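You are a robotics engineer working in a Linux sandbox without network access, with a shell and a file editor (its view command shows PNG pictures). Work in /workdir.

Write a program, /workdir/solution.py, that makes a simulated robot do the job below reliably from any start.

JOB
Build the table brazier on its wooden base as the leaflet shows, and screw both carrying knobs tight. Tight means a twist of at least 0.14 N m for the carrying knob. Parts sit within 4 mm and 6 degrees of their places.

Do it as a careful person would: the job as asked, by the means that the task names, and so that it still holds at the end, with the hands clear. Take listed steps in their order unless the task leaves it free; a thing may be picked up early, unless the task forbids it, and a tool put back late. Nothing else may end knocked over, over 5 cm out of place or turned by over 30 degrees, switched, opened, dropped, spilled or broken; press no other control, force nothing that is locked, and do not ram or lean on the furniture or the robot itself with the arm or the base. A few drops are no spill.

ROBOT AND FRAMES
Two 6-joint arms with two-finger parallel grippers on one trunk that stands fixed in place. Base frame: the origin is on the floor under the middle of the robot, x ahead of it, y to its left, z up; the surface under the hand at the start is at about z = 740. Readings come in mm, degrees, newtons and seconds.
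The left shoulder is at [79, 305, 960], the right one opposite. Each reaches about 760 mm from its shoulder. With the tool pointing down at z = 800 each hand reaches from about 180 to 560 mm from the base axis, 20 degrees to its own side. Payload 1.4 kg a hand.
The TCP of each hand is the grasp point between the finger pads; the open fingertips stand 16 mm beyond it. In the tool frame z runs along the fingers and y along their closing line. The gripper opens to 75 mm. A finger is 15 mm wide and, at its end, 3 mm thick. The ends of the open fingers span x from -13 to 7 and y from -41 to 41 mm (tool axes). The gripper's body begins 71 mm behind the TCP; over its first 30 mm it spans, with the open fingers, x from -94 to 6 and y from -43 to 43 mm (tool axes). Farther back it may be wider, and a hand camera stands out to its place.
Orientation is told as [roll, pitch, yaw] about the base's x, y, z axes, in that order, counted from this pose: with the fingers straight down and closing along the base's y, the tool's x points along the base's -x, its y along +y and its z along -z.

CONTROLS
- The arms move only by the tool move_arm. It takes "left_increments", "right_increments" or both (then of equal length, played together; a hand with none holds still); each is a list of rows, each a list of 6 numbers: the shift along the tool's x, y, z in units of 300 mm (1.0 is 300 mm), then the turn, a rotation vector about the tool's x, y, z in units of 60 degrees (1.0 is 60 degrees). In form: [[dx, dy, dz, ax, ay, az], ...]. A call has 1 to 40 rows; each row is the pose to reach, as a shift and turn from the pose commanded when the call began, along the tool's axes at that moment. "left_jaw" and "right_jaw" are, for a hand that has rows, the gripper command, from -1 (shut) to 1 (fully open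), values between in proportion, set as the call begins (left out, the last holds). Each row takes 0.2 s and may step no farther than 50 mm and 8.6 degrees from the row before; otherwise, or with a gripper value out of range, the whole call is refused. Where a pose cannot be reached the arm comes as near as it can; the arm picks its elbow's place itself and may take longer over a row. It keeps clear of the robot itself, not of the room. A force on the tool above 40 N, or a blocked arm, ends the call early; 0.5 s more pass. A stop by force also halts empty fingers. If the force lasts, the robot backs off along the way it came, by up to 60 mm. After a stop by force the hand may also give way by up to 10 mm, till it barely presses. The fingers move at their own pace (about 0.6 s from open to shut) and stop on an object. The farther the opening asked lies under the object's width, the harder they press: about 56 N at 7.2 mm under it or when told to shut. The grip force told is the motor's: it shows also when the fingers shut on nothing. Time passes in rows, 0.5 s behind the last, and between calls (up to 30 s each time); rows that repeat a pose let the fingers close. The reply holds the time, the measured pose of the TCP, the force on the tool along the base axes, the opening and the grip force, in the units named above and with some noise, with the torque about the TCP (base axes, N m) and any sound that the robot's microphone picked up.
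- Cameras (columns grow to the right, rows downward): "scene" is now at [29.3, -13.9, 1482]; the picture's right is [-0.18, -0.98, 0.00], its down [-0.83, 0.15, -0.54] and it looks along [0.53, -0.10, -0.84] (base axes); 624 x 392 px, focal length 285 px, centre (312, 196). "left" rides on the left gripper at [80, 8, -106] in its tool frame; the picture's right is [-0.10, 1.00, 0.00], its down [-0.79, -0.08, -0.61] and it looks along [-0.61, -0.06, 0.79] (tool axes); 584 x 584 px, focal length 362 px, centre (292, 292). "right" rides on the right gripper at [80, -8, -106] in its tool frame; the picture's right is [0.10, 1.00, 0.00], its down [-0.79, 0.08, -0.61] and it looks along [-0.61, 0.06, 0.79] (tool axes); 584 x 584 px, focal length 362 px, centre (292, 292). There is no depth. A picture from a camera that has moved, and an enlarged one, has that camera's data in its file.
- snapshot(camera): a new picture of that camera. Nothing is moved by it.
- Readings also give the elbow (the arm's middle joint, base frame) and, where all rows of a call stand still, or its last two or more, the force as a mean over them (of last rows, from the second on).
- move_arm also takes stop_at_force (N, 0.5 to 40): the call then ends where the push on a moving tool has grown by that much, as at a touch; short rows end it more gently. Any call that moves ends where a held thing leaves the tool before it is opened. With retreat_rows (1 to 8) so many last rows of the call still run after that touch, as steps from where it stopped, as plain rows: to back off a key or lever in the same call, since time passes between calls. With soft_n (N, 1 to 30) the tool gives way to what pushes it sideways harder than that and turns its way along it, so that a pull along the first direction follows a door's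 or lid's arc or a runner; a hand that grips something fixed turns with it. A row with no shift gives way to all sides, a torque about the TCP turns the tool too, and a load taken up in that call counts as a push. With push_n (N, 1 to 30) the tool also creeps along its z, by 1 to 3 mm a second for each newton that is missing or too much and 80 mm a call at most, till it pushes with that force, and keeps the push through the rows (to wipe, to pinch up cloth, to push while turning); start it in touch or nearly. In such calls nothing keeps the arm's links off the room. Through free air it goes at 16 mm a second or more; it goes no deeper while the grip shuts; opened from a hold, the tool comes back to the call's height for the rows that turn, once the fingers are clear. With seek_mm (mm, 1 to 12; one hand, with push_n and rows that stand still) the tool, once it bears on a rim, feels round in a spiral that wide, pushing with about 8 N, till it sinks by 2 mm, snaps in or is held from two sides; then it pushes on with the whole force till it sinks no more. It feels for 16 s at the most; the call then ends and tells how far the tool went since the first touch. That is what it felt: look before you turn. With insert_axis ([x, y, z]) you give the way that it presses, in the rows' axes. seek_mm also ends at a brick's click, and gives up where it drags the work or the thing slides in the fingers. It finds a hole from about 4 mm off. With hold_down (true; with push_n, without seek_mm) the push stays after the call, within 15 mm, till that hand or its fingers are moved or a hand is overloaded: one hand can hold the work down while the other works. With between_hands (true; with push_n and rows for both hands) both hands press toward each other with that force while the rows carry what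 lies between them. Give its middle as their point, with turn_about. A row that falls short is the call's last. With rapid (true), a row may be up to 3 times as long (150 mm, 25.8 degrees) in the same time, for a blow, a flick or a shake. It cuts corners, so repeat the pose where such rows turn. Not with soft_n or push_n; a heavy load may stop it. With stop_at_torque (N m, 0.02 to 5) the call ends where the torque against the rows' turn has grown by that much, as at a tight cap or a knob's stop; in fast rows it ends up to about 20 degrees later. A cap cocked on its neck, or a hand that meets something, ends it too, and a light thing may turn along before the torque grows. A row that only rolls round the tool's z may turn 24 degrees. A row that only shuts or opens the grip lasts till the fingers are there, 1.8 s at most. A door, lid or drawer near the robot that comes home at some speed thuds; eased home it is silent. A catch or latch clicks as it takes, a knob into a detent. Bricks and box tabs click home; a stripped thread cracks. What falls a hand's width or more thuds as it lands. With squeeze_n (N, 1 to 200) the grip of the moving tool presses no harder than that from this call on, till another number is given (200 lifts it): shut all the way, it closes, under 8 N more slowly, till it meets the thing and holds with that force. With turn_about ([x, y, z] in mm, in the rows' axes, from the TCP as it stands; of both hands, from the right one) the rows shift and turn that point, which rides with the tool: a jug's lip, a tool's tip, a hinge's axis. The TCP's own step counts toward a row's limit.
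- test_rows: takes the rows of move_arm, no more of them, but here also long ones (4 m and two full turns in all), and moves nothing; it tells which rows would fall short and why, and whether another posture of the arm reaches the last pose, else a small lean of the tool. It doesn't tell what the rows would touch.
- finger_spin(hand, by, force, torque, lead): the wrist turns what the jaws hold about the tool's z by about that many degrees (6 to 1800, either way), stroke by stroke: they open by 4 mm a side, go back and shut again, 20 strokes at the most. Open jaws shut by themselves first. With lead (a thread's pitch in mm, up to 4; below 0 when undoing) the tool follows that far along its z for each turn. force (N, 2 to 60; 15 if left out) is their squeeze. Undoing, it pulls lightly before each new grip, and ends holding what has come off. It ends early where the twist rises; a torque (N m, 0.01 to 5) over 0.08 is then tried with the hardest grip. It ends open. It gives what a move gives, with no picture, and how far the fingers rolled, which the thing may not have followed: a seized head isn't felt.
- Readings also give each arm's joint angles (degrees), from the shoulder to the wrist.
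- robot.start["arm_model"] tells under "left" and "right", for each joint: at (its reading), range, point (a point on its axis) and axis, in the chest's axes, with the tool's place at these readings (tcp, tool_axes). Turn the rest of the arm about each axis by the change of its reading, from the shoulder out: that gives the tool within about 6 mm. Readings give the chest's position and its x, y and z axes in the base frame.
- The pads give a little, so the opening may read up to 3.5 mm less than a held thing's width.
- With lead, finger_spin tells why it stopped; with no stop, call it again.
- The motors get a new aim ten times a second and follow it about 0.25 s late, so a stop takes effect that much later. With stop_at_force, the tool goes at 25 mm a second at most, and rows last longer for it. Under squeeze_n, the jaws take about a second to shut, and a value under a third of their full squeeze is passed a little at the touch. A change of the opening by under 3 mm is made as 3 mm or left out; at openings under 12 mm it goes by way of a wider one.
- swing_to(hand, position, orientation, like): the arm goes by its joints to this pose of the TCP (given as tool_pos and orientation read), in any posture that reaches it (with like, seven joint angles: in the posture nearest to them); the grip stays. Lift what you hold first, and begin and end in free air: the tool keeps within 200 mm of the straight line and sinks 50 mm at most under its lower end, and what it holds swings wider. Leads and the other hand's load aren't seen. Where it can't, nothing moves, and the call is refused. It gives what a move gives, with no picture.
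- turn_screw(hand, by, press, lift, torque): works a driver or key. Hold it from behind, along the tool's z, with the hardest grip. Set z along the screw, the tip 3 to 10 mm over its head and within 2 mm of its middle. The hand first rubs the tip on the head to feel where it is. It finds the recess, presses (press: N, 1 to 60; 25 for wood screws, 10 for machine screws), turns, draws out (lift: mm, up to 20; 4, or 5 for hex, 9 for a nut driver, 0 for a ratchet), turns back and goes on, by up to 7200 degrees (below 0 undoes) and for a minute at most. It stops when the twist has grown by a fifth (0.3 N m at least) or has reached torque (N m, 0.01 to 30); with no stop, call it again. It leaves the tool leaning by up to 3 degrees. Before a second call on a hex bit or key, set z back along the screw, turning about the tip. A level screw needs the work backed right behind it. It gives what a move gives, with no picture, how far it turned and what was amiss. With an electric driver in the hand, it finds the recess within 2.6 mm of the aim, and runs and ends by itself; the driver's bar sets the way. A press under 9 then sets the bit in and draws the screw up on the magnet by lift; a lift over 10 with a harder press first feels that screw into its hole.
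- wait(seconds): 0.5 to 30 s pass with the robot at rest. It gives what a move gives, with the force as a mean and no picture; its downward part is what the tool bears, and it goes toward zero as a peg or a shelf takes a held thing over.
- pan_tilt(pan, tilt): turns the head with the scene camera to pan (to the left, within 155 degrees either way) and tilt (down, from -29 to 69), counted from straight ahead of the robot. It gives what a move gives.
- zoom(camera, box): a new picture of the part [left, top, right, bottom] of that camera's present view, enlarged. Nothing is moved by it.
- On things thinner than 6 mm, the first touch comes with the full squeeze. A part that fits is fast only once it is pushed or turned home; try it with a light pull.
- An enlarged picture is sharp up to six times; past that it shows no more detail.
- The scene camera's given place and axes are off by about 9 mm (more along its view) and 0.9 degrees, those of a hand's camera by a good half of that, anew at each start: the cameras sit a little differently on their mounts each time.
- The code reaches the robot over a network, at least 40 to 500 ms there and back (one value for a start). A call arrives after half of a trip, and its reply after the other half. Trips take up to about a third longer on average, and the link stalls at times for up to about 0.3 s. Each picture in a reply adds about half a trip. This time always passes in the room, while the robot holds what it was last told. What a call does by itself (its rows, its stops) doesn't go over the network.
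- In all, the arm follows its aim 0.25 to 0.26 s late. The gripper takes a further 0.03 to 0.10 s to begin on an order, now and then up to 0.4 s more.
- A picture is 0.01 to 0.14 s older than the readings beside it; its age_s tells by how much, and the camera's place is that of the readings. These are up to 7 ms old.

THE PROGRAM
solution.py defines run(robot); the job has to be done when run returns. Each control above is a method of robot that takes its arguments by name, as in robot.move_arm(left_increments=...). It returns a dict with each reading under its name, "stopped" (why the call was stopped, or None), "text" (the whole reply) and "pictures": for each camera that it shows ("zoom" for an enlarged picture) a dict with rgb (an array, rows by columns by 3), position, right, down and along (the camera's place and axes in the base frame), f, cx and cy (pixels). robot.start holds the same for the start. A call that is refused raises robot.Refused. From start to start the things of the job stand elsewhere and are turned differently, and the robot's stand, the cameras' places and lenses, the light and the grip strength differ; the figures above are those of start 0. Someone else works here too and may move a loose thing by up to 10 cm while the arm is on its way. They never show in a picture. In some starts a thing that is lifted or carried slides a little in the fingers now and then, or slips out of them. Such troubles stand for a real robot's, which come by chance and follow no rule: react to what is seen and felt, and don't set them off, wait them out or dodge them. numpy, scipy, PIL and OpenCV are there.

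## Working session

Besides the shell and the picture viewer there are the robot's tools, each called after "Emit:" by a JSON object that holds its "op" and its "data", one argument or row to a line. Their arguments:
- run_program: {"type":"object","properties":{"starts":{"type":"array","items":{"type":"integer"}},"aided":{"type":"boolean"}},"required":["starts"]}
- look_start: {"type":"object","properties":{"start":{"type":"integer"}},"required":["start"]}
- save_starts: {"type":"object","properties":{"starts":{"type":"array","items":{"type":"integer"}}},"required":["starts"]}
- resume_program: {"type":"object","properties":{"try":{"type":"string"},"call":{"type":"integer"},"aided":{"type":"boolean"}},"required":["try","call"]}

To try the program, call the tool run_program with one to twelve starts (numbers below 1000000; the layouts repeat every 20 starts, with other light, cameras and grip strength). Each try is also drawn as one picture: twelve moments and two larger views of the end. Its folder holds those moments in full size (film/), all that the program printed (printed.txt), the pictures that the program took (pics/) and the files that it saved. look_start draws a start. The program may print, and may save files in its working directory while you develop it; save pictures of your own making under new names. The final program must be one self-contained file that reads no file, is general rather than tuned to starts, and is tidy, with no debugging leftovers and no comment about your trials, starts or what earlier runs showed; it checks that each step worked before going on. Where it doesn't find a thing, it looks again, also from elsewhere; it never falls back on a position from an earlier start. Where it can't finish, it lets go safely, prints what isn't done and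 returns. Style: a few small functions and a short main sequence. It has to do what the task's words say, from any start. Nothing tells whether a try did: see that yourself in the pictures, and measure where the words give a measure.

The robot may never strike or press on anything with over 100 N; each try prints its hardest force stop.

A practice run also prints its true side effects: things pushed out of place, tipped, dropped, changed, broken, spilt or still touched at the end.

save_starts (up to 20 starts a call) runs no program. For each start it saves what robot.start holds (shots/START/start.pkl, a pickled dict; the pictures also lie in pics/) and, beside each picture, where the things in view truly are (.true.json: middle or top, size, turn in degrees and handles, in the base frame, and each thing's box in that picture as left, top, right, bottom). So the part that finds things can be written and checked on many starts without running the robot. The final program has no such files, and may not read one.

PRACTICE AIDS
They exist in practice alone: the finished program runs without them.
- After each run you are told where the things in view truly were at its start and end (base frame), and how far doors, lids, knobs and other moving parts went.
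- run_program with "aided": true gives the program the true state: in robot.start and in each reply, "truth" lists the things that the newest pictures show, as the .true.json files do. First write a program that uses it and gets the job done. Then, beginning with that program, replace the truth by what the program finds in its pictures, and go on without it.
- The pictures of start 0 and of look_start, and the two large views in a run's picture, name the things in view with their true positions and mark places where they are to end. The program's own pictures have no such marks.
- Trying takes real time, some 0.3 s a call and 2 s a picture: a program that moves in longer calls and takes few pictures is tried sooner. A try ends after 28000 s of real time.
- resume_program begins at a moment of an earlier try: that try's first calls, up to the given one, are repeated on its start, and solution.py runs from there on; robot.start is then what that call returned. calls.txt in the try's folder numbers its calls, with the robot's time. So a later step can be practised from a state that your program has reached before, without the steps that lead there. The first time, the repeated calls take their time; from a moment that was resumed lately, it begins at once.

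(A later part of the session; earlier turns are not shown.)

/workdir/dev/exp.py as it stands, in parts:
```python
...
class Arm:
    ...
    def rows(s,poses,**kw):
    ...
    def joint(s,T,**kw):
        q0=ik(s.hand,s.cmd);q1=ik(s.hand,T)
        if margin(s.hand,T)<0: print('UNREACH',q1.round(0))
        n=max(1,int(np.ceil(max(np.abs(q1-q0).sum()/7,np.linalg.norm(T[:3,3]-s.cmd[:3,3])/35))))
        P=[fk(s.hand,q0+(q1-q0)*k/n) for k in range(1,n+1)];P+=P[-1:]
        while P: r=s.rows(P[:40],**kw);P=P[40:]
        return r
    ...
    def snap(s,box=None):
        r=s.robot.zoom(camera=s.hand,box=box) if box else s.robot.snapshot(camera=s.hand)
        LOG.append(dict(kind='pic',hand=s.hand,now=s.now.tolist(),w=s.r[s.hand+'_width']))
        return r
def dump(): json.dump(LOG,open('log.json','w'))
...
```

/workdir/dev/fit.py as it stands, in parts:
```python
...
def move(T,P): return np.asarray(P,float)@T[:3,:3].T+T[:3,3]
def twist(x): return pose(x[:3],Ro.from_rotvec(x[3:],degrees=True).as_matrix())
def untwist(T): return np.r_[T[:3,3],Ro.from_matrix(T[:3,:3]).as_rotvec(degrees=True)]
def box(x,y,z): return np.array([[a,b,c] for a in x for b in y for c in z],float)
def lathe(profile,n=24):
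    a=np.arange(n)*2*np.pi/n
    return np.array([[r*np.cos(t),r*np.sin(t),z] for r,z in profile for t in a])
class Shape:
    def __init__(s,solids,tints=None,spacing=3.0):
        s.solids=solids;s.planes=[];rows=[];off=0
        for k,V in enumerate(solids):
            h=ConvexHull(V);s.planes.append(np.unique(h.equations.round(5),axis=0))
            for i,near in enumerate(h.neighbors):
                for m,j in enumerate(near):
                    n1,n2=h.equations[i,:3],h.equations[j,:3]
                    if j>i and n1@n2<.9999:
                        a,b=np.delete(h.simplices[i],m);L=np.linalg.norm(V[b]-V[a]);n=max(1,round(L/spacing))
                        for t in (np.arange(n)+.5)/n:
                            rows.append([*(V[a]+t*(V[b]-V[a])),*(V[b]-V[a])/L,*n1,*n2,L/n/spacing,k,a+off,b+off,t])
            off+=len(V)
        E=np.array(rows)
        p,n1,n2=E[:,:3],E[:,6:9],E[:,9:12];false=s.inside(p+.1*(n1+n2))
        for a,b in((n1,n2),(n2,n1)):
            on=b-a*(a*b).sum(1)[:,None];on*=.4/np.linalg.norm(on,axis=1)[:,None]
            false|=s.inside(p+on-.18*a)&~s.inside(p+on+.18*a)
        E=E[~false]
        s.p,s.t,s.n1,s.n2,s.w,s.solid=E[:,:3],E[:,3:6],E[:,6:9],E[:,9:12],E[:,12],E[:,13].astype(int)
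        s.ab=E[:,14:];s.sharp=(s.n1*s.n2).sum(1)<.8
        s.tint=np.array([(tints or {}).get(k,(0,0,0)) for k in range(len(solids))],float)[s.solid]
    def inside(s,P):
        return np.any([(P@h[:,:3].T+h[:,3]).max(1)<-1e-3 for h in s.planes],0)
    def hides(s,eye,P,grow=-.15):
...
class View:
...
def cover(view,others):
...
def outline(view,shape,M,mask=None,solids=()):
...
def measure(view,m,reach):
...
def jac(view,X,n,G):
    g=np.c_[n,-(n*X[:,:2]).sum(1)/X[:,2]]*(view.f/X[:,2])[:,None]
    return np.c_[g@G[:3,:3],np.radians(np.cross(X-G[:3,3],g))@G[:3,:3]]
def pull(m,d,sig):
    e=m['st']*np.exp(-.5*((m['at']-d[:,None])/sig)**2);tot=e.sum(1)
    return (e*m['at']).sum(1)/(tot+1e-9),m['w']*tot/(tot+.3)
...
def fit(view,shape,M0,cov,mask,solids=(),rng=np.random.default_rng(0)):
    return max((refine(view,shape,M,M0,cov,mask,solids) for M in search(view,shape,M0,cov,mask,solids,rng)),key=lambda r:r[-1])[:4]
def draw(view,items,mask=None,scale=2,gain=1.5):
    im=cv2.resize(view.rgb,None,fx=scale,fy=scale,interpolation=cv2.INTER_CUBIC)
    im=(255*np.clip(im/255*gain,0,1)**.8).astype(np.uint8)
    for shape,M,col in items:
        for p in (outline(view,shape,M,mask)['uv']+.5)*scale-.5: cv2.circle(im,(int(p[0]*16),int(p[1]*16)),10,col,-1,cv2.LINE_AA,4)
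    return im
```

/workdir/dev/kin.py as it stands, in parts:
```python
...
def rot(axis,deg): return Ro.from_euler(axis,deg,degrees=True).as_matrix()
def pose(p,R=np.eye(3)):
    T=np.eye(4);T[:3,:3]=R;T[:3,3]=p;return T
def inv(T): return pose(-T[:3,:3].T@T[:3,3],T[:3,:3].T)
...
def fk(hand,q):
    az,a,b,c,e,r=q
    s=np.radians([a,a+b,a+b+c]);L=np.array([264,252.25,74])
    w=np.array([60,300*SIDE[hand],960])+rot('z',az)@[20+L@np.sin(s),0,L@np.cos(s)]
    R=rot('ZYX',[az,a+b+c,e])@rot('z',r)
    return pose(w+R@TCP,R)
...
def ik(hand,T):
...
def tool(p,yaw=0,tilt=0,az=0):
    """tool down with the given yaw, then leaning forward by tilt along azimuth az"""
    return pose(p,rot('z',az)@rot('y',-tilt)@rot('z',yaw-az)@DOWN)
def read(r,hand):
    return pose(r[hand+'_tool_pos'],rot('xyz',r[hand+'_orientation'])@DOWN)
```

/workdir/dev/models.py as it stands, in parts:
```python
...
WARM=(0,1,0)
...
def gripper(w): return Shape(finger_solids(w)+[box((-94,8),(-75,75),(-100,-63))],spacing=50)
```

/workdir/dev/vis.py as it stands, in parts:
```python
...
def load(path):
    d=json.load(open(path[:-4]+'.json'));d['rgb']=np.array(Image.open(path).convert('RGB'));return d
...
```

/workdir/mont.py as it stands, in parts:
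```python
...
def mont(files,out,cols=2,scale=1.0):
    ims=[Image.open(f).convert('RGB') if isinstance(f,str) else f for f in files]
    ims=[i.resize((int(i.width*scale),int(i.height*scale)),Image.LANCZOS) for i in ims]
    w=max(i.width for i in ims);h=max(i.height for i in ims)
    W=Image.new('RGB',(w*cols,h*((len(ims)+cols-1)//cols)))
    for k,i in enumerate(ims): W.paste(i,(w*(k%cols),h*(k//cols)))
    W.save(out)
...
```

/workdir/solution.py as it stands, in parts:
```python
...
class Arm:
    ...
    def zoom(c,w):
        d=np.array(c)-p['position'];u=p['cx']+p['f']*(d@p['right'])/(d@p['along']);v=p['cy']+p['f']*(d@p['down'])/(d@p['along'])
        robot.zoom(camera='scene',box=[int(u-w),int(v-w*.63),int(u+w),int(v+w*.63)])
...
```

View /workdir/tmp/m.png

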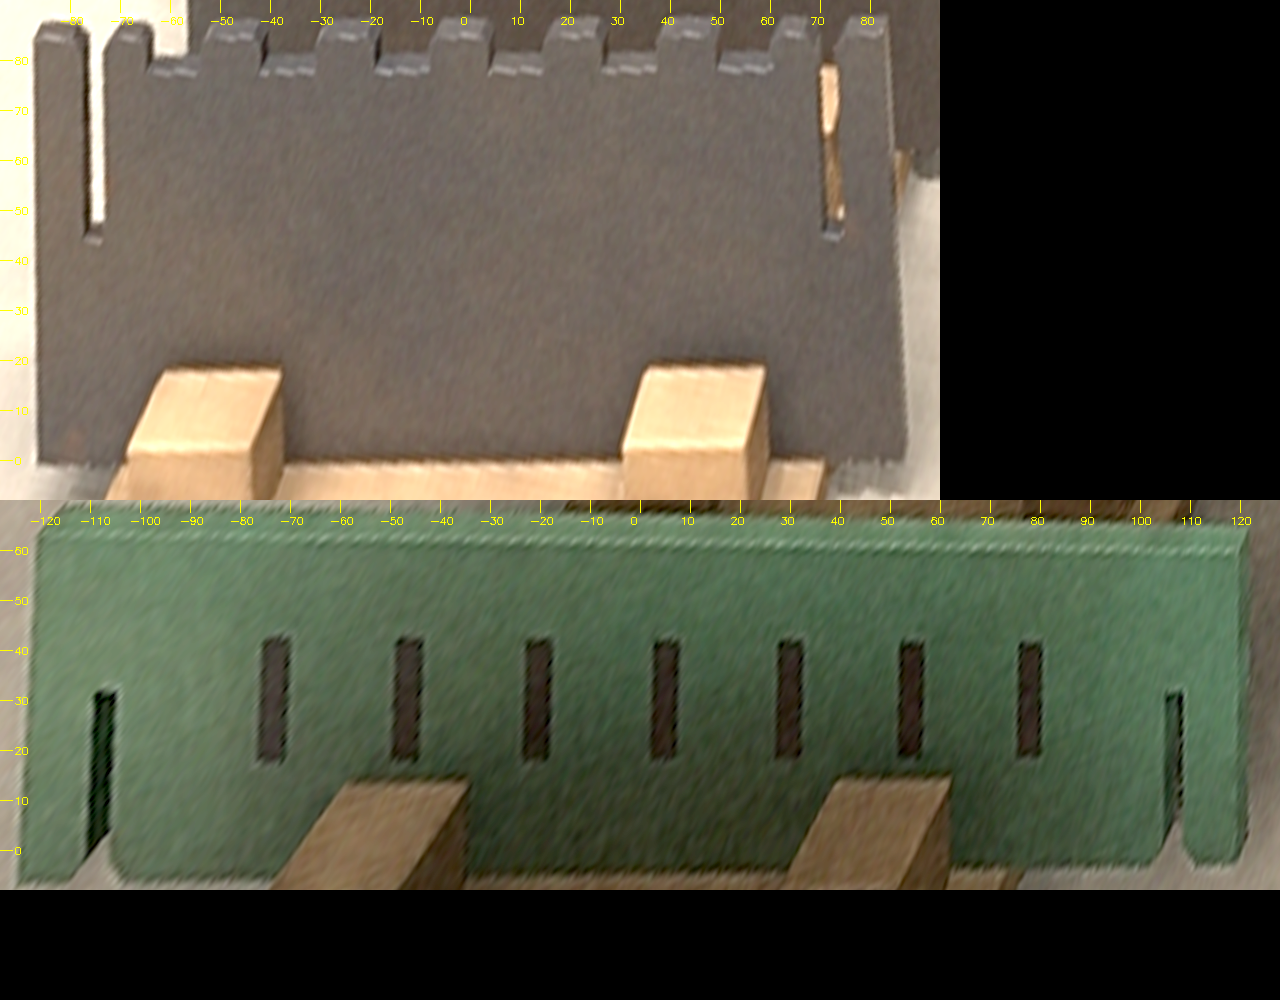

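```bash
cd /workdir/dev; cat >> models.py <<'E'

def slab(outline,half=1.5): return np.array([[x,y,z] for x,z in outline for y in(-half,half)],float)
def tooth(a,b,z0,z1,ca,cb,cz):
    s=np.sign(z1-z0)
    return slab([(a,z0),(b,z0),(b,z1-s*cz),(b-cb,z1),(a+ca,z1),(a,z1-s*cz)])
EP=dict(es=74,ew=2,ez=44,ec=2,ecz=3,np_=23,nw=5.5,nz=77,nc=1.5,ncz=2,eL=86,eH=84)
def end_solids(P=EP):
    globals().update(P)
    S=[slab([(-eL,0),(eL,0),(eL,ez),(-eL,ez)]),slab([(-es+ew,ez),(es-ew,ez),(es-ew,nz),(-es+ew,nz)])]
    S+=[tooth((k-.5)*np_+nw,(k+.5)*np_-nw,nz,eH,nc,nc,ncz) for k in range(-2,3)]
    for s in(-1,1): S+=[tooth(2.5*np_+nw,es-ew,nz,eH,nc,ec,ncz)*[s,1,1],tooth(es+ew,eL,ez,eH,ec,0.01,ecz)*[s,1,1]]
    return S
SP=dict(ss=106,sw=2,sz_=32,sc=2,scz=3,sL=120,sH=62,vp=25,vw=2.5,v0=20,v1=42)
def side_solids(P=SP,vents=True):
    globals().update(P)
    S=[slab([(-sL,sz_),(sL,sz_),(sL,sH),(-sL,sH)]),tooth(-ss+sw,ss-sw,sz_,0,sc,sc,scz)]
    S+=[tooth(ss+sw,sL,sz_,0,sc,.01,scz)*[s,1,1] for s in(-1,1)]
    if vents: S+=[box((k*vp-vw,k*vp+vw),(-1.9,1.9),(v0,v1)) for k in range(-3,4)]
    return S
RP=dict(rx=68,ry=93,rh=10,bx0=36,bx1=60,by0=2,by1=14,bz=26,rs=46)
def rack_solids(P=RP):
    globals().update(P)
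    return [box((-rx,rx),(-ry,ry),(0,rh))]+[box((s*bx0,s*bx1),((k-1.5)*rs+t*by0,(k-1.5)*rs+t*by1),(rh,bz)) for k in range(4) for s in(-1,1) for t in(-1,1)]
QP=dict(qx=80,qy=122,qh=10,qa=62,qb=76,qz=22,qt=30,qn=6,qe=120)
def rail_solids(P=QP):
    globals().update(P)
    S=[box((-qx,qx),(-qy,qy),(0,qh))]
    ends=[-qe]+[(k-2.5)*40+t*qn for k in range(6) for t in(-1,1)]+[qe]
    for s in(-1,1): S+=[box((s*qa,s*qb),(-qe,qe),(qh,qz))]+[box((s*qa,s*qb),ends[2*k:2*k+2],(qz,qt)) for k in range(7)]
    return S
def bar_solids(): return [lathe([(5,-120),(5,120)],16)[:,[2,0,1]]]
KP=dict(kf=10,kz=20,kr=16,kc=33,kt=12,kH=37,kn=10,kb=22,kq=14)
def knob_solids(P=KP):
    globals().update(P)
    return [lathe([(kf,0),(kn,kz)]),lathe([(kq,kz),(kr,kb),(kr,kc),(kt,kH)])]
E
cat > bundle.py <<'E'
from vis import load
from models import *
from PIL import Image
import glob,json,sys,pickle
sys.path.append('..');from mont import mont
np.set_printoptions(precision=2,suppress=True,linewidth=220)
G=gripper(75)
def prep(f,T,S):
    d=load(f);v=View(d);hand=v.read[2,3]<1300
    if hand:
        log=[l for l in json.load(open(f.split('/pics')[0]+'/log.json')) if l['kind']=='pic']
        now=min((np.array(l['now']) for l in log),key=lambda N:np.linalg.norm(move(N,[80,0,-106])-v.read[:3,3]))
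        N=inv(v.read)@now;mask=cover(v,[(G,N,int(22*v.f/362))])
        A=inv(T)@now;p=A[:3,3];Ad=np.block([[np.eye(3),np.radians(np.cross(np.eye(3),p).T*-1)],[np.zeros((3,3)),np.eye(3)]])
        cov=Ad@np.diag([10,10,10,2,2,2.5])**2@Ad.T
    else: mask=cover(v,[]);cov=np.diag([12,12,10,1,1,1.5])**2
    M,c,q,n=fit(v,S,inv(v.read)@T,cov,mask);print(f[-14:],round(q,2),int(n),untwist(inv(T)@v.read@M))
    return [v,M,mask]
def bundle(V,build,P,keys,tints=None,sigs=(4,3,3,2,2,1.5,1.2,1,1,1)):
    for sig in sigs:
        S=Shape(build(P),tints,2);V0=np.vstack(build(P));dV=np.array([(np.vstack(build({**P,k:P[k]+.01}))-V0)/.01 for k in keys])
        a,b,t=S.ab[:,0].astype(int),S.ab[:,1].astype(int),S.ab[:,2:];dP=dV[:,a]*(1-t)+dV[:,b]*t
        H=np.eye(len(keys))*.5;g=np.zeros(len(keys));back=[];qs=[]
        for v,M,mask in V:
            m=measure(v,outline(v,S,M,mask),3*sig+1);J=jac(v,m['X'],m['n'],M);Jp=np.einsum('ic,kic->ik',J[:,:3],dP[:,m['k']])
            y,w=pull(m,0*m['w'],sig);qs.append(w.sum()/m['w'].sum())
            Ai=np.linalg.inv(J.T@(J*w[:,None])+np.eye(6)*.3);bb=J.T@(w*y);C=J.T@(Jp*w[:,None])
            H+=Jp.T@(Jp*w[:,None])-C.T@Ai@C;g+=Jp.T@(w*y)-C.T@Ai@bb;back.append((Ai,bb,C))
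        x=np.linalg.solve(H,g)
        for k,dx in zip(keys,x):P[k]+=dx
        for e,(Ai,bb,C) in zip(V,back): e[1]=e[1]@twist(Ai@(bb-C@x))
    print(np.array(qs),{k:round(float(P[k]),1) for k in keys});return Shape(build(P),tints,3)
E
cat > t12.py <<'E'
from bundle import *
def build(P):
    S=rack_solids(P)
    for k in range(4): S+=[move(pose([P[f'x{k}'],(k-1.5)*46+P[f'y{k}'],10],rot('x',P[f't{k}'])),V) for V in (end_solids(P) if k<2 else side_solids(P))]
    return S
P={**EP,**SP,**RP,**{f'{a}{k}':0. for a in 'xyt' for k in range(4)}}
tints={k:WARM for k in range(17)};tints.update({k:(0,0,1) for k in (39,40,41,42,50,51,52,53)});tints.update({k:(0,0,-1) for k in (*range(43,50),*range(54,61))})
S=Shape(build(P),tints);T=pose([574,373.5,740],rot('z',-82))
D='../runs/008_start13/pics/'
V=[prep(D+f+'.png',T,S) for f in('006_zoom','012_left','017_left','022_left','023_zoom','027_left','028_zoom','031_left','032_zoom','013_zoom')]
S=bundle(V,build,P,[k for k in P if k not in('eL','eH','sL','sH','rh','rs')],tints,(5,5,4,4,3,3,2,2,1.5,1.5,1.2,1,1,1))
mont([Image.fromarray(draw(v,[(S,M,(255,0,255))],mask,scale=1)[:400]) for v,M,mask in V[:9]],'../tmp/m.png',3)
E
python t12.py
```

```text
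s/006_zoom.png 0.58 1792 [-9.53 -3.35 -6.83  0.19 -0.08  0.74]
s/012_left.png 0.65 539 [-1.67 14.31  7.45  2.39 -0.5   1.89]
s/017_left.png 0.65 377 [ 0.46 10.76 12.97  2.82 -1.13  1.49]
s/022_left.png 0.57 903 [-2.15 13.31  3.02  3.04  0.07  2.46]
s/023_zoom.png 0.53 898 [-2.05 13.21  2.63  2.81  0.12  2.44]
s/027_left.png 0.6 1609 [-4.95  4.15  0.64  2.02  0.96  2.28]
s/028_zoom.png 0.56 1410 [-4.85  4.33  0.44  2.    1.13  2.39]
s/031_left.png 0.53 1769 [-4.7   2.54  0.92  1.47  1.08  2.36]
s/032_zoom.png 0.52 1635 [-4.17  2.54  1.32  1.46  0.96  2.38]
s/013_zoom.png 0.6 533 [-1.96 13.63  8.28  2.62 -0.34  2.08]
[0.69 0.7  0.73 0.62 0.64 0.69 0.7  0.62 0.65 0.68] {'es': 74.2, 'ew': 2.2, 'ez': 43.5, 'ec': 1.8, 'ecz': 4.0, 'np_': 23.1, 'nw': 5.6, 'nz': 76.8, 'nc': 1.1, 'ncz': 2.6, 'ss': 106.2, 'sw': 2.2, 'sz_': 34.5, 'sc': 3.4, 'scz': 3.5, 'vp': 25.1, 'vw': 2.4, 'v0': 21.7, 'v1': 44.4, 'rx': 69.5, 'ry': 91.8, 'bx0': 36.0, 'bx1': 59.8, 'by0': 2.0, 'by1': 13.0, 'bz': 30.2, 'x0': 0.0, 'x1': 0.0, 'x2': 0.1, 'x3': 0.1, 'y0': -0.1, 'y1': 0.1, 'y2': 0.1, 'y3': 0.4, 't0': 0.1, 't1': 0.2, 't2': 0.1, 't3': 0.4}
```

View /workdir/tmp/m.png

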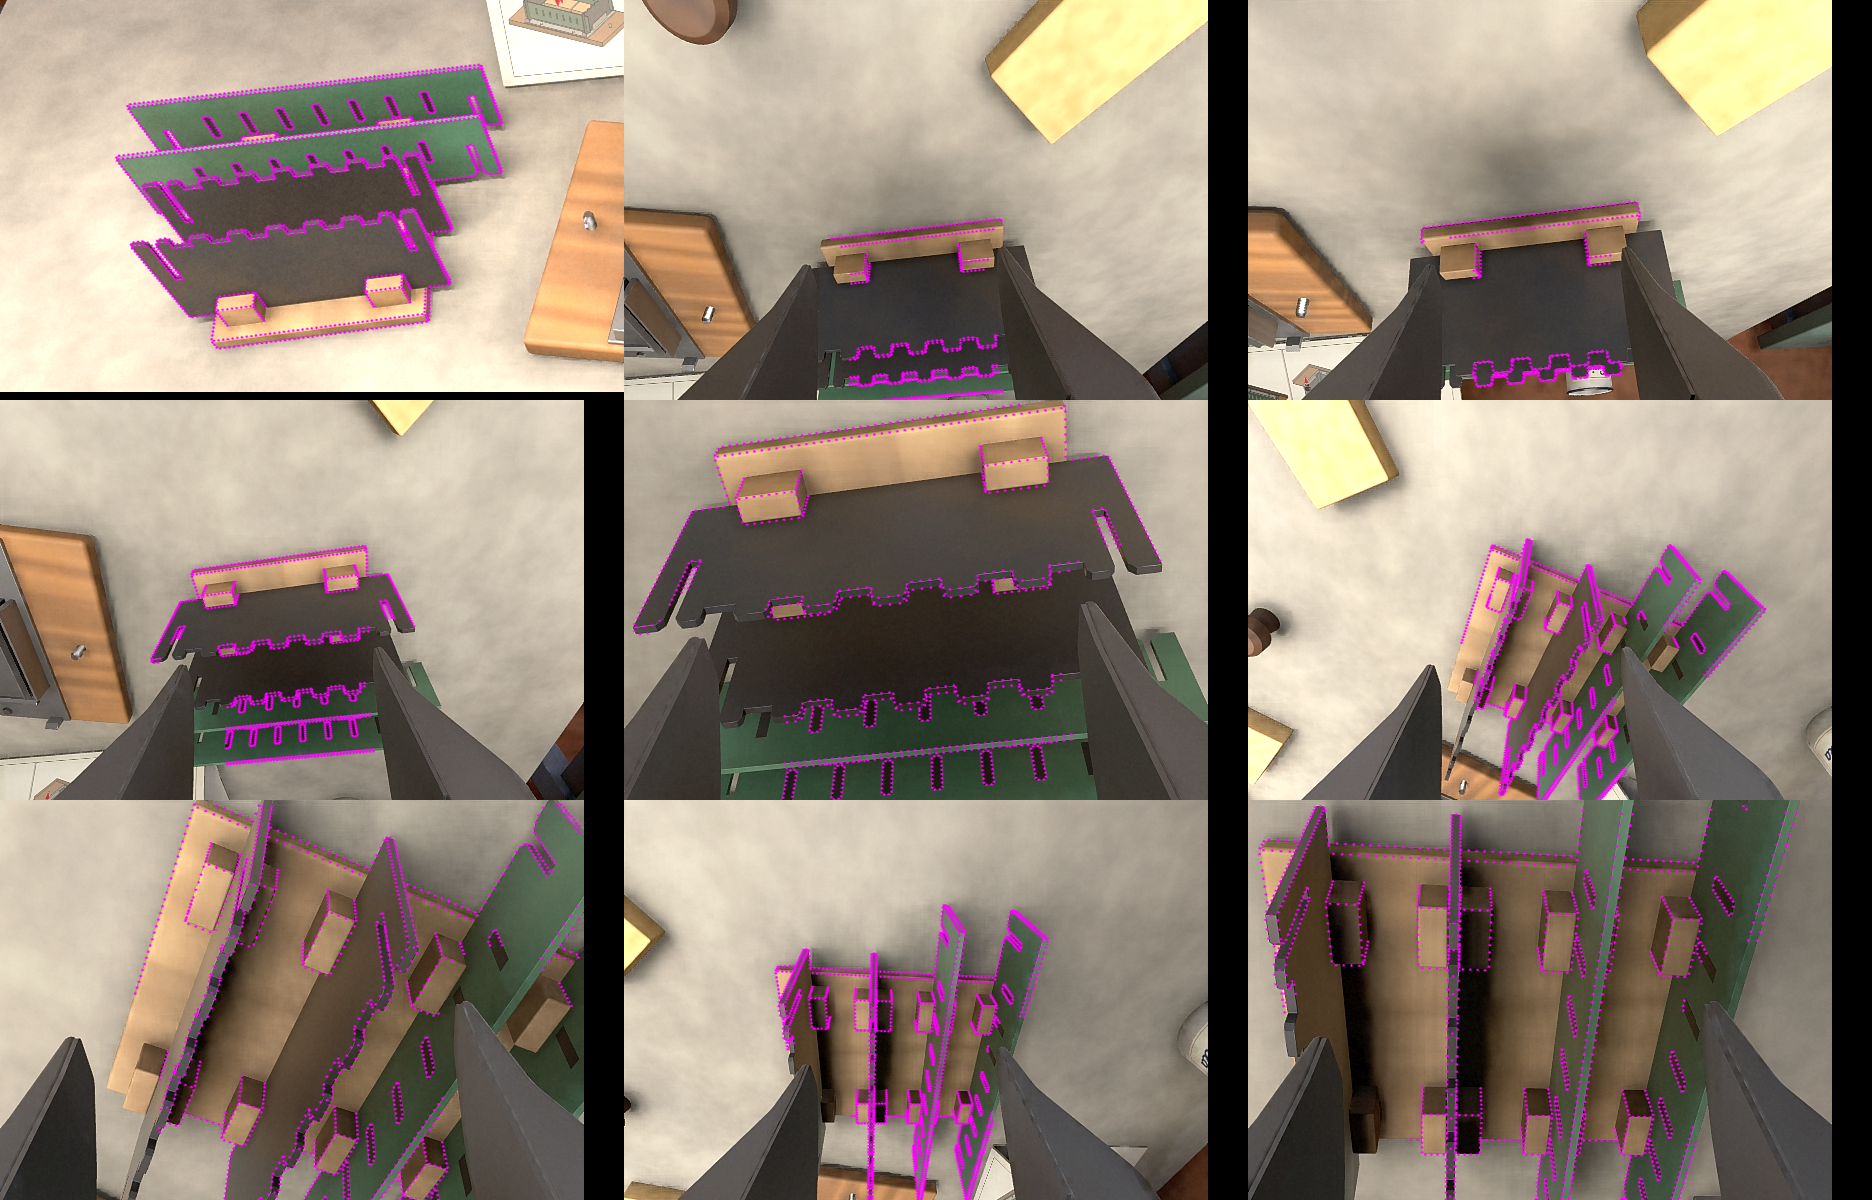

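```bash
cd /workdir/dev; cat > t13.py <<'E'
from bundle import *
def build(P): return rail_solids(P)+[bar_solids()[0]+[P[f'x{k}'],(k-2.5)*40+P[f'y{k}'],P['bz_']] for k in range(6)]
P={**QP,'bz_':27.,**{f'{a}{k}':0. for a in 'xy' for k in range(6)}}
tints={k:WARM for k in range(17)}
S=Shape(build(P),tints);T=pose([515.5,-322.5,740],rot('z',-103))
D='../runs/008_start13/pics/'
V=[prep(D+f+'.png',T,S) for f in('007_zoom','055_right','056_zoom','060_right','061_zoom','065_right','066_zoom','070_right','071_zoom')]
S=bundle(V,build,P,[k for k in P if k not in('y0','y5','x0','bz_')],tints,(7,7,7,5,5,5,4,4,3,3,2,2,1.5,1.5,1.2,1,1,1))
ims=[Image.fromarray(draw(v,[(S,M,(255,0,255))],mask,scale=1,gain=2)[:400]) for v,M,mask in V[:9]]
P=dict(KP);tints={0:(-.7,.7,0),1:(-.7,.7,0)};S=Shape(knob_solids(P),tints,2);T=pose([334,275,740])
V=[prep(D+f+'.png',T,S) for f in('008_zoom','039_zoom','044_zoom')]
S=bundle(V,knob_solids,P,[k for k in P if k not in('kr','kH')],tints,(7,7,7,5,5,5,4,4,3,3,2,2,1.5,1.5,1.2,1,1,1))
ims+=[Image.fromarray(draw(v,[(S,M,(255,0,255))],mask,scale=1,gain=2.5)[:400]) for v,M,mask in V[:9]]
mont([ims[i] for i in (0,3,4,5,6,8,9,10,11)],'../tmp/m.png',3)
E
python t13.py
```

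```text
s/007_zoom.png 0.41 1011 [ -4.85   8.42 -18.12   0.93   1.02   0.97]
/055_right.png 0.45 299 [ 8.37 13.86  9.45  1.    1.76 -2.34]
s/056_zoom.png 0.51 391 [ 9.79 20.22  6.46  2.3   2.17 -1.75]
/060_right.png 0.44 364 [10.62 14.95  2.78  0.36 -1.1  -3.04]
s/061_zoom.png 0.45 353 [ 9.69 15.38 -1.08 -0.97  0.89 -2.67]
/065_right.png 0.35 735 [ 8.16 13.35  5.79  1.24 -2.31 -2.92]
s/066_zoom.png 0.32 484 [ -0.08  16.78 -17.75   1.42  -1.92  -2.05]
/070_right.png 0.39 656 [ 9.81 15.19  3.34  2.34  0.39 -3.22]
s/071_zoom.png 0.33 454 [-0.77 24.22 -3.99  1.43  1.55 -2.43]
[0.64 0.69 0.68 0.73 0.73 0.59 0.46 0.6  0.65] {'qx': 80.6, 'qy': 113.7, 'qh': 5.6, 'qa': 58.6, 'qb': 74.8, 'qz': 26.4, 'qt': 25.0, 'qn': 2.7, 'qe': 113.7, 'x1': -0.1, 'x2': 0.2, 'x3': 0.1, 'x4': -0.1, 'x5': -0.5, 'y1': -1.0, 'y2': -0.6, 'y3': -0.0, 'y4': 0.2}
s/008_zoom.png 0.64 162 [-7.18  3.74 -0.82 -0.57  0.52 -0.  ]
s/039_zoom.png 0.6 112 [  2.51 -10.95   5.95  -1.55  -2.19  -0.38]
s/044_zoom.png 0.76 123 [ 2.68 -9.14 -2.92 -0.31 -1.48  0.1 ]
[0.49 0.68 0.76] {'kf': 11.1, 'kz': 20.2, 'kc': 33.1, 'kt': 12.1, 'kn': 10.0, 'kb': 20.9, 'kq': 15.0}
```

View /workdir/tmp/m.png

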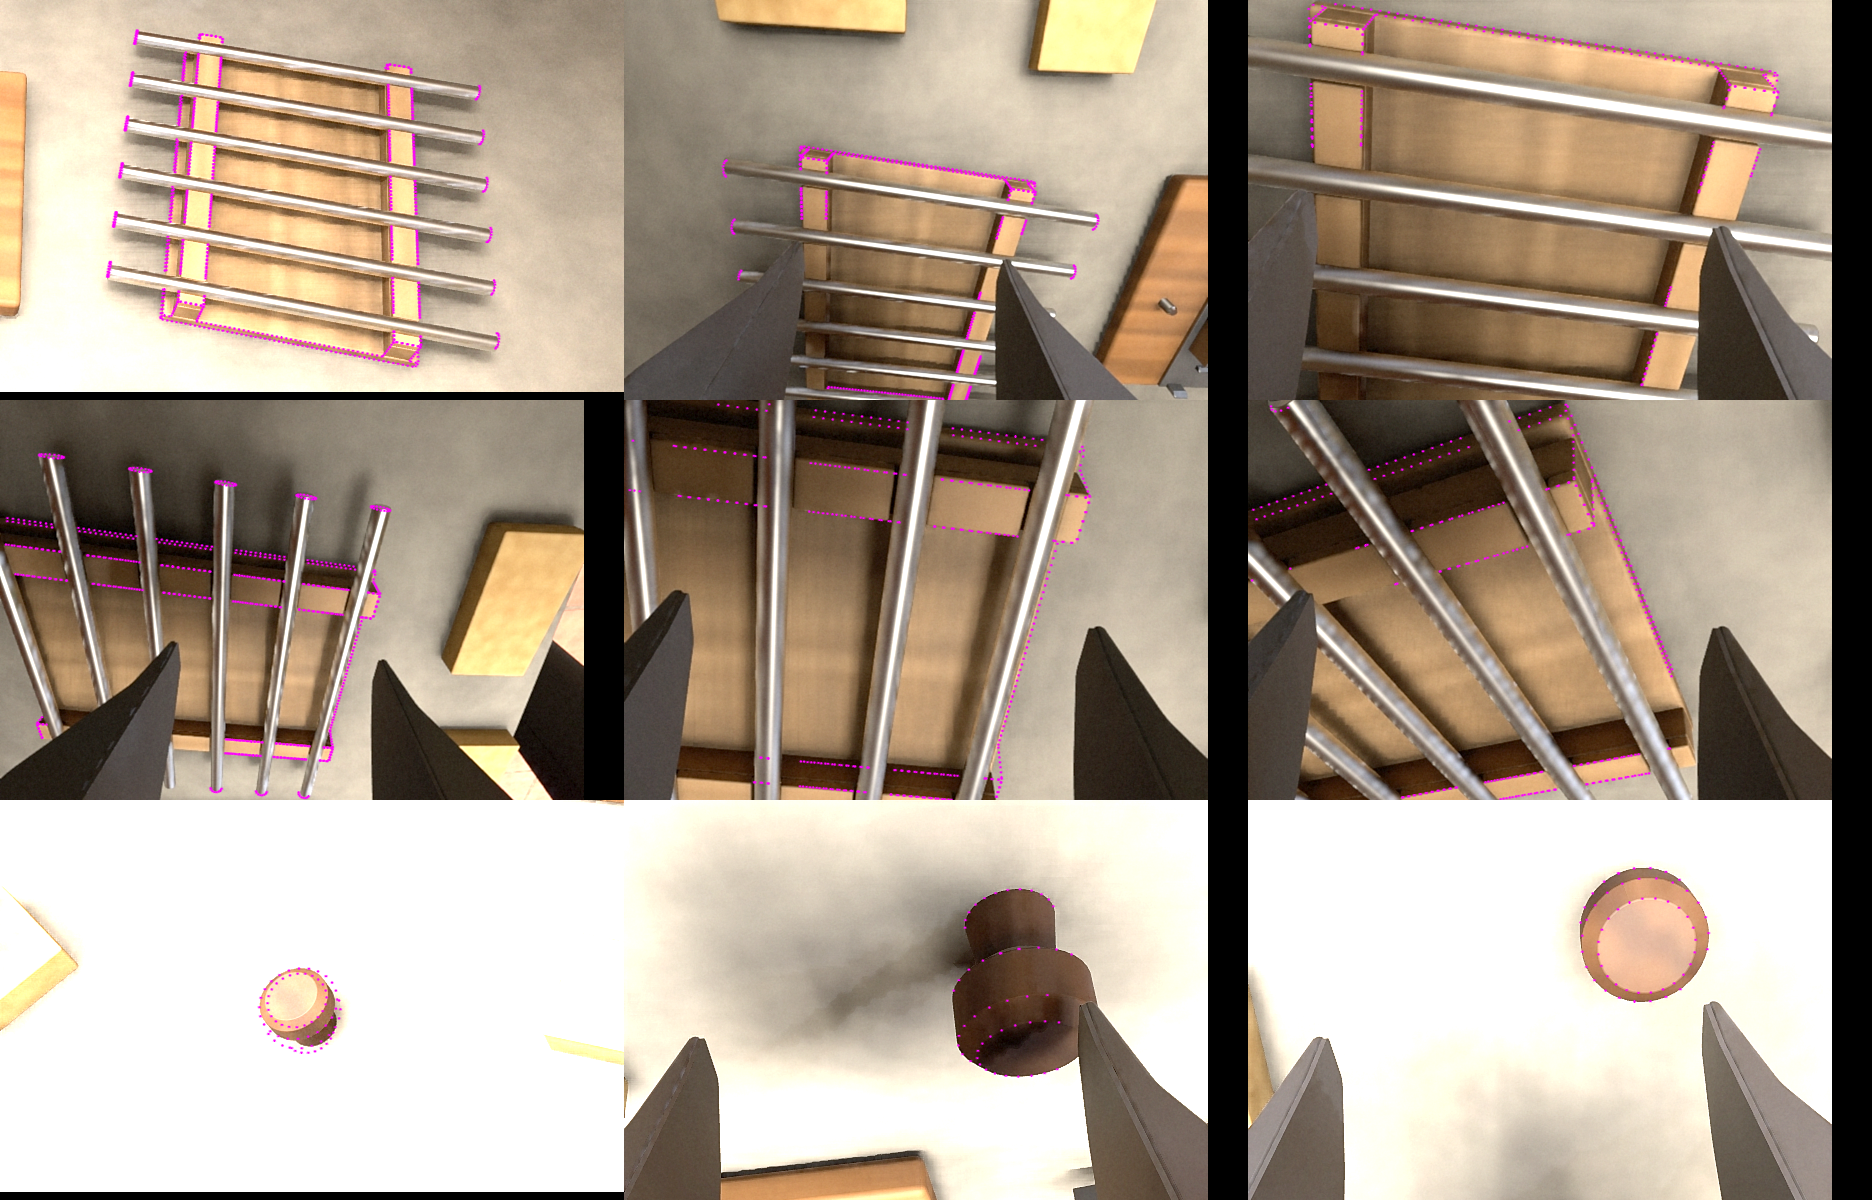

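```bash
cd /workdir/dev; python - <<'E'
s=open('fit.py').read()
s=s.replace("false|=s.inside(p+on-.18*a)&~s.inside(p+on+.18*a)","false|=s.inside(p+on-.1*a,E[:,13])&~s.inside(p+on+.1*a,E[:,13])")
s=s.replace("""    def inside(s,P):
        return np.any([(P@h[:,:3].T+h[:,3]).max(1)<-1e-3 for h in s.planes],0)""","""    def inside(s,P,own=-1):
        return np.any([((P@h[:,:3].T+h[:,3]).max(1)<-1e-3)&(own!=k) for k,h in enumerate(s.planes)],0)""")
open('fit.py','w').write(s)
s=open('models.py').read()
s=s.replace("QP=dict(qx=80,qy=122,qh=10,qa=62,qb=76,qz=22,qt=30,qn=6,qe=120)","QP=dict(qx=80,qy=114,qh=6,qa=59,qb=75,qz=21,qt=27,qn=6,qe=113.5)")
s=s.replace("KP=dict(kf=10,kz=20,kr=16,kc=33,kt=12,kH=37,kn=10,kb=22,kq=14)","KP=dict(kf=11,kz=20,kr=16,kc=33,kt=12,kH=37,kn=10,kb=21,kq=15)")
open('models.py','w').write(s)
E
sed -i 's/(7,7,7,5,5,5,4,4,3,3,2,2,1.5,1.5,1.2,1,1,1)/(4,4,3,3,2,2,1.5,1.5,1.2,1,1,1)/; s/gain=2.5/gain=1.5/; s/gain=2)/gain=1.5)/' t13.py; python t13.py
```

```text
s/007_zoom.png 0.6 1794 [-6.88  0.95 -8.36  0.4  -0.14  0.5 ]
/055_right.png 0.55 791 [ 4.82 14.02  6.91  3.25  1.13 -3.16]
s/056_zoom.png 0.61 759 [ 7.17 10.48  9.36  3.14  1.58 -2.52]
/060_right.png 0.53 991 [10.65  6.64  6.1   2.59  0.73 -2.56]
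s/061_zoom.png 0.57 928 [10.03  7.98  4.    3.23  0.09 -3.1 ]
/065_right.png 0.54 1333 [ 7.89 13.29  8.36  2.04 -0.05 -2.88]
s/066_zoom.png 0.47 858 [ 7.34 13.5   7.89  2.74  0.11 -2.97]
/070_right.png 0.53 1147 [12.54 12.3   8.22  1.96  0.51 -2.83]
s/071_zoom.png 0.46 784 [10.53 13.19  6.83  2.06  0.86 -2.68]
[0.67 0.6  0.68 0.67 0.72 0.62 0.63 0.61 0.67] {'qx': 80.0, 'qy': 112.0, 'qh': 8.0, 'qa': 58.8, 'qb': 74.8, 'qz': 26.5, 'qt': 26.5, 'qn': 3.7, 'qe': 112.2, 'x1': -0.0, 'x2': -0.1, 'x3': -0.1, 'x4': -0.3, 'x5': -0.4, 'y1': 0.1, 'y2': 0.3, 'y3': 0.3, 'y4': 0.3}
s/008_zoom.png 0.67 181 [-3.85  6.88 -7.41  0.24 -0.37  0.  ]
s/039_zoom.png 0.63 162 [  5.51 -11.18   4.56  -1.59  -2.2   -0.78]
s/044_zoom.png 0.76 138 [ 3.11 -9.12 -3.39 -0.35 -1.83 -0.08]
[0.68 0.69 0.77] {'kf': 11.0, 'kz': 19.4, 'kc': 33.0, 'kt': 12.0, 'kn': 8.4, 'kb': 21.0, 'kq': 14.0}
```

View /workdir/tmp/m.png

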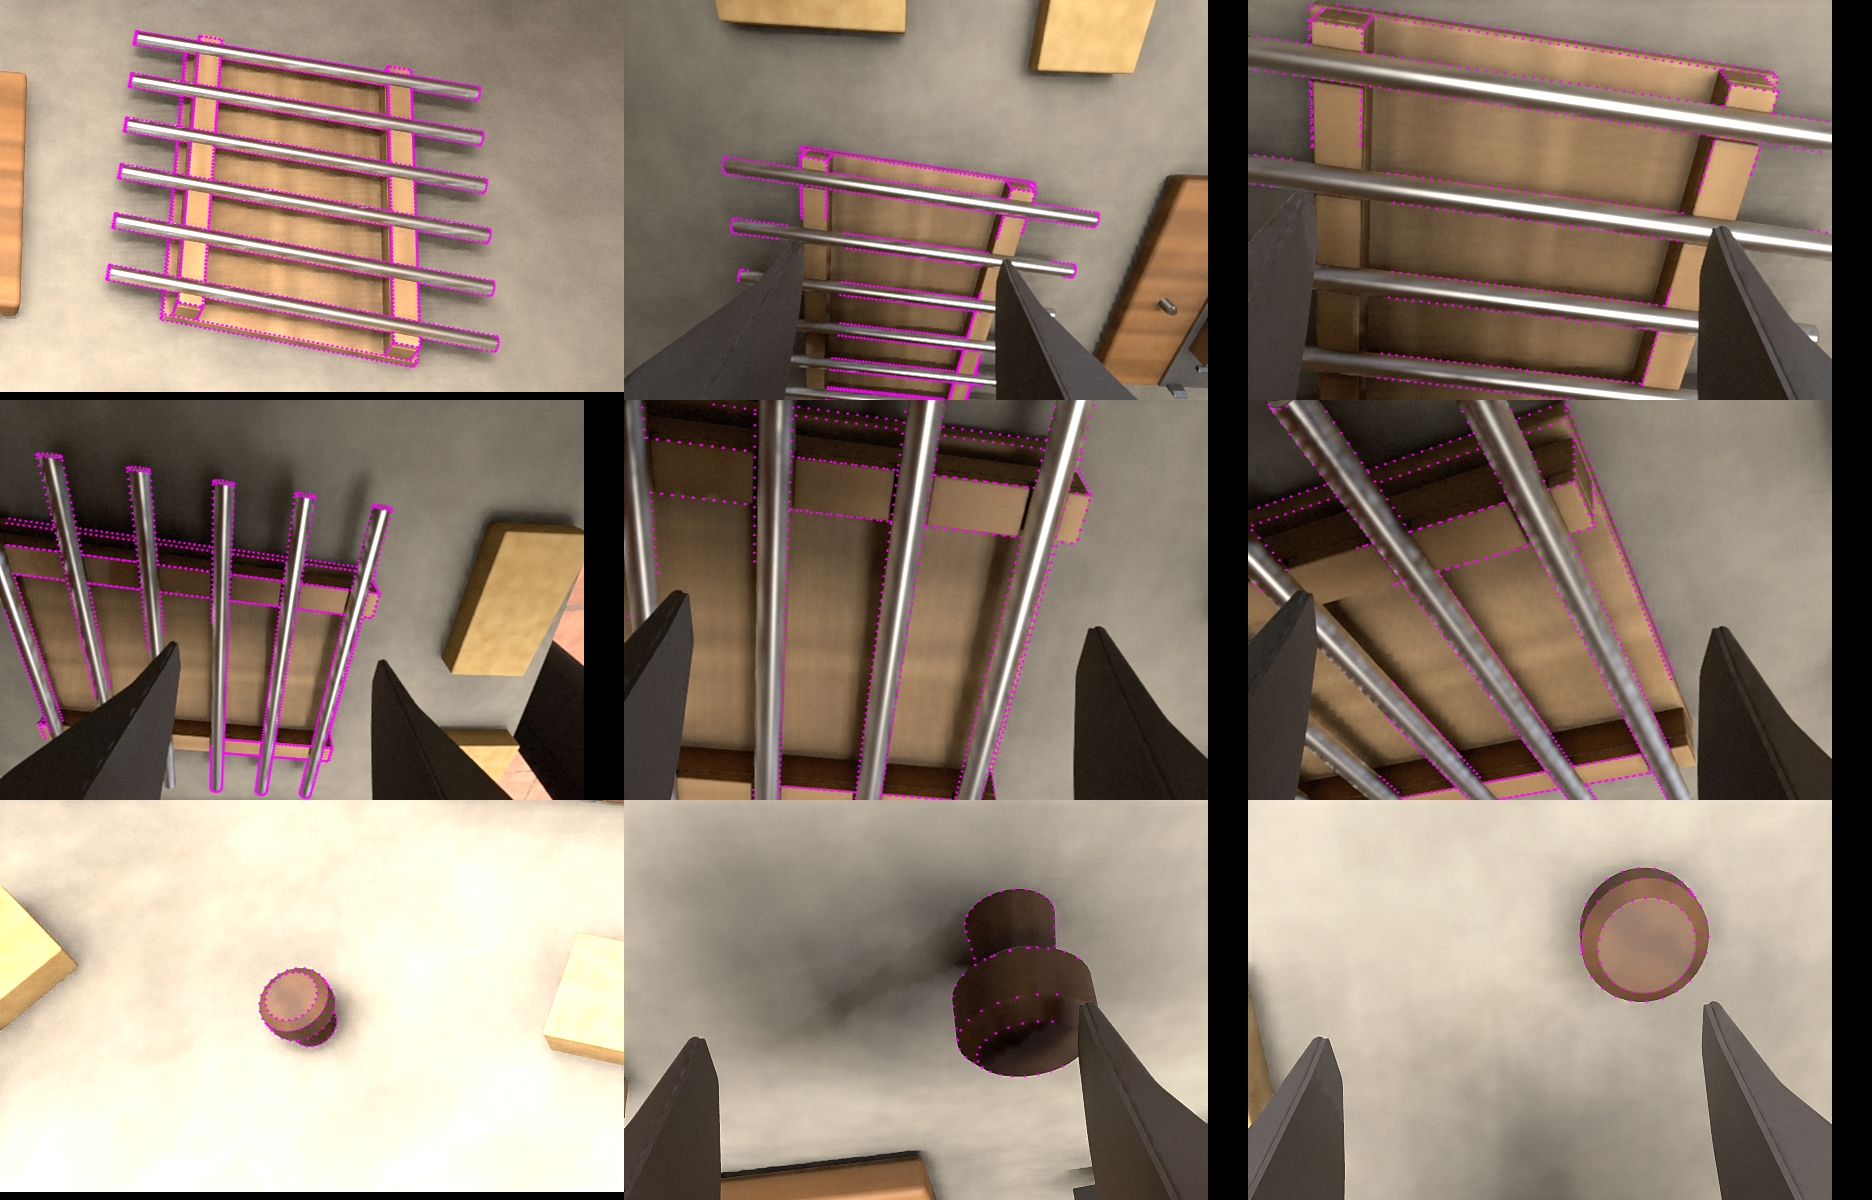

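```bash
cd /workdir/dev; cat > e5.py <<'E'
def run(robot):
    L=Arm(robot,'left');R=Arm(robot,'right')
    L.joint(tool([250,480,950],20));R.joint(tool([250,-480,950],-20))
    robot.pan_tilt(pan=0,tilt=56)
    r=robot.snapshot(camera='scene')
    for T in (tool([450,60,870],-90),tool([330,330,830],0)):
        L.joint(T);q=ik('left',T)
        for d in [*np.arange(0,1.6,.15),*np.arange(1.5,-1.6,-.15),*np.arange(-1.5,.1,.15),2,2,0,0,-2,-2,0,0]:
            L.rows([fk('left',q+d*np.array([1,-1,1,1,1,1]))])
    L.joint(tool([400,100,870],-90));R.joint(tool([250,-100,860],60,40,60));R.snap()
    robot.zoom(camera='scene',box=[180,60,420,210]);print(L.r['text'])
    dump()
E
cat kin.py exp.py e5.py > ../solution.py
```

```text
(no output)
```

Emit:
{"op": "run_program", "data": {
  "starts": [21,24],
  "aided": true
}}

```text
start 21: the program ran to its end; ended at 128 s after 112 calls; force stops 0; side effects: none; picture: runs/009_start21/film.png
truly, at the start (base frame, mm): brazier base middle [509.0, -9.0, 763.0], turned -82.0 degrees; firebrick middle [372.0, 427.0, 751.0], turned -2.0 degrees; firebrick middle [268.0, 80.0, 751.0], turned -87.0 degrees; firebrick middle [282.0, -238.0, 751.0], turned -174.0 degrees; firebrick middle [326.0, -401.0, 751.0], turned 58.0 degrees; notched end plate middle [511.0, 388.0, 792.0], turned -122.0 degrees; side plate middle [589.0, 340.0, 781.0], turned -122.0 degrees; notched end plate middle [550.0, 364.0, 792.0], turned -122.0 degrees; side plate middle [628.0, 315.0, 781.0], turned -122.0 degrees; grill bar middle [446.0, -364.0, 767.0], turned -96.0 degrees; grill bar middle [486.0, -368.0, 767.0], turned -96.0 degrees; grill bar middle [525.0, -373.0, 767.0], turned -96.0 degrees; grill bar middle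 [565.0, -377.0, 767.0], turned -96.0 degrees; grill bar middle [605.0, -382.0, 767.0], turned -96.0 degrees; grill bar middle [645.0, -386.0, 767.0], turned -96.0 degrees; carrying knob middle [411.0, 224.0, 758.0], turned -101.0 degrees
truly, at the end (base frame, mm): brazier base middle [509.0, -9.0, 763.0], turned -82.0 degrees; firebrick middle [372.0, 427.0, 751.0], turned -2.0 degrees; firebrick middle [268.0, 80.0, 751.0], turned -87.0 degrees; firebrick middle [282.0, -238.0, 751.0], turned -174.0 degrees; firebrick middle [326.0, -401.0, 751.0], turned 58.0 degrees; notched end plate middle [511.0, 388.0, 792.0], turned -122.0 degrees; side plate middle [589.0, 340.0, 781.0], turned -122.0 degrees; notched end plate middle [550.0, 364.0, 792.0], turned -122.0 degrees; side plate middle [628.0, 315.0, 781.0], turned -122.0 degrees; grill bar middle [446.0, -364.0, 767.0], turned -96.0 degrees; grill bar middle [486.0, -368.0, 767.0], turned -96.0 degrees; grill bar middle [525.0, -373.0, 767.0], turned -96.0 degrees; grill bar middle [565.0, -377.0, 767.0], turned -96.0 degrees; grill bar middle [605.0, -382.0, 767.0], turned -96.0 degrees; grill bar middle [645.0, -386.0, 767.0], turned -96.0 degrees; carrying knob middle [411.0, 224.0, 758.0], turned -101.0 degrees
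time_s: 119.9
left_tool_pos: [400.1, 100.4, 870.5]
left_orientation: [0.2, -0.3, -89.7]
left_wrist_force: [-4.1, 3.3, -2.9]
left_wrist_torque: [0.01, -0.18, 0.06]
left_width: 74.9
left_grip_force: 0.0
left_joint angles: [35.5, 35.5, 0.0, 82.9, 61.3, 89.9, -54.1]
left_elbow: [201.1, 198.8, 1175.0]
right_tool_pos: [250.0, -479.2, 951.6]
right_orientation: [-0.1, 0.2, -20.0]
right_wrist_force: [0.0, 0.8, 0.6]
right_wrist_torque: [-0.01, 0.02, -0.01]
right_width: 74.9
right_grip_force: 0.0
right_joint angles: [-40.0, 7.0, 0.0, 103.6, 69.5, 90.2, -19.9]
right_elbow: [100.1, -334.0, 1221.9]
left joints allow a turn about the tool's z of: [60.0, -180.0]
chest position: [0.1, -0.1, 959.8]
chest axes: [[1.0, 0.0, 0.0], [0.0, 1.0, 0.0], [0.0, 0.0, 1.0]]
head pan, tilt: [0.0, 56.1]

start 24: the program ran to its end; ended at 116 s after 112 calls; force stops 0; side effects: none; picture: runs/009_start24/film.png
truly, at the start (base frame, mm): brazier base middle [592.0, 24.0, 763.0], turned -76.0 degrees; firebrick middle [376.0, 471.0, 751.0], turned 168.0 degrees; firebrick middle [384.0, 236.0, 751.0], turned 22.0 degrees; firebrick middle [388.0, -203.0, 751.0], turned -93.0 degrees; firebrick middle [410.0, -386.0, 751.0], turned 110.0 degrees; notched end plate middle [474.0, 395.0, 792.0], turned -92.0 degrees; side plate middle [566.0, 391.0, 781.0], turned -92.0 degrees; notched end plate middle [520.0, 393.0, 792.0], turned -92.0 degrees; side plate middle [612.0, 389.0, 781.0], turned -92.0 degrees; grill bar middle [480.0, -335.0, 767.0], turned -90.0 degrees; grill bar middle [520.0, -335.0, 767.0], turned -90.0 degrees; grill bar middle [560.0, -335.0, 767.0], turned -90.0 degrees; grill bar middle [600.0, -335.0, 767.0], turned -90.0 degrees; grill bar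 middle [640.0, -335.0, 767.0], turned -90.0 degrees; grill bar middle [680.0, -334.0, 767.0], turned -90.0 degrees; carrying knob middle [374.0, -112.0, 758.0], turned 130.0 degrees
truly, at the end (base frame, mm): brazier base middle [592.0, 24.0, 763.0], turned -76.0 degrees; firebrick middle [376.0, 471.0, 751.0], turned 168.0 degrees; firebrick middle [384.0, 236.0, 751.0], turned 22.0 degrees; firebrick middle [388.0, -203.0, 751.0], turned -93.0 degrees; firebrick middle [410.0, -386.0, 751.0], turned 110.0 degrees; notched end plate middle [474.0, 395.0, 792.0], turned -92.0 degrees; side plate middle [566.0, 391.0, 781.0], turned -92.0 degrees; notched end plate middle [520.0, 393.0, 792.0], turned -92.0 degrees; side plate middle [612.0, 389.0, 781.0], turned -92.0 degrees; grill bar middle [480.0, -335.0, 767.0], turned -90.0 degrees; grill bar middle [520.0, -335.0, 767.0], turned -90.0 degrees; grill bar middle [560.0, -335.0, 767.0], turned -90.0 degrees; grill bar middle [600.0, -335.0, 767.0], turned -90.0 degrees; grill bar middle [640.0, -335.0, 767.0], turned -90.0 degrees; grill bar middle [680.0, -334.0, 767.0], turned -90.0 degrees; carrying knob middle [374.0, -112.0, 758.0], turned 130.0 degrees
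time_s: 108.2
left_tool_pos: [400.3, 100.3, 870.4]
left_orientation: [0.2, -0.1, -89.7]
left_wrist_force: [-1.7, 0.6, 0.0]
left_wrist_torque: [-0.05, 0.0, 0.02]
left_width: 74.9
left_grip_force: 0.1
left_joint angles: [35.6, 35.6, 0.0, 82.9, 61.3, 90.0, -54.1]
left_elbow: [201.1, 198.9, 1174.9]
right_tool_pos: [249.1, -478.9, 950.2]
right_orientation: [-0.2, 0.3, -19.7]
right_wrist_force: [-0.8, -0.4, 0.6]
right_wrist_torque: [0.01, 0.01, 0.04]
right_width: 74.9
right_grip_force: 0.0
right_joint angles: [-39.9, 6.9, 0.0, 104.1, 69.2, 90.3, -20.2]
right_elbow: [100.1, -333.0, 1222.2]
left joints allow a turn about the tool's z of: [60.0, -180.0]
chest position: [0.0, 0.0, 959.9]
chest axes: [[1.0, 0.0, 0.0], [0.0, 1.0, 0.0], [0.0, 0.0, 1.0]]
head pan, tilt: [-0.1, 56.1]
```

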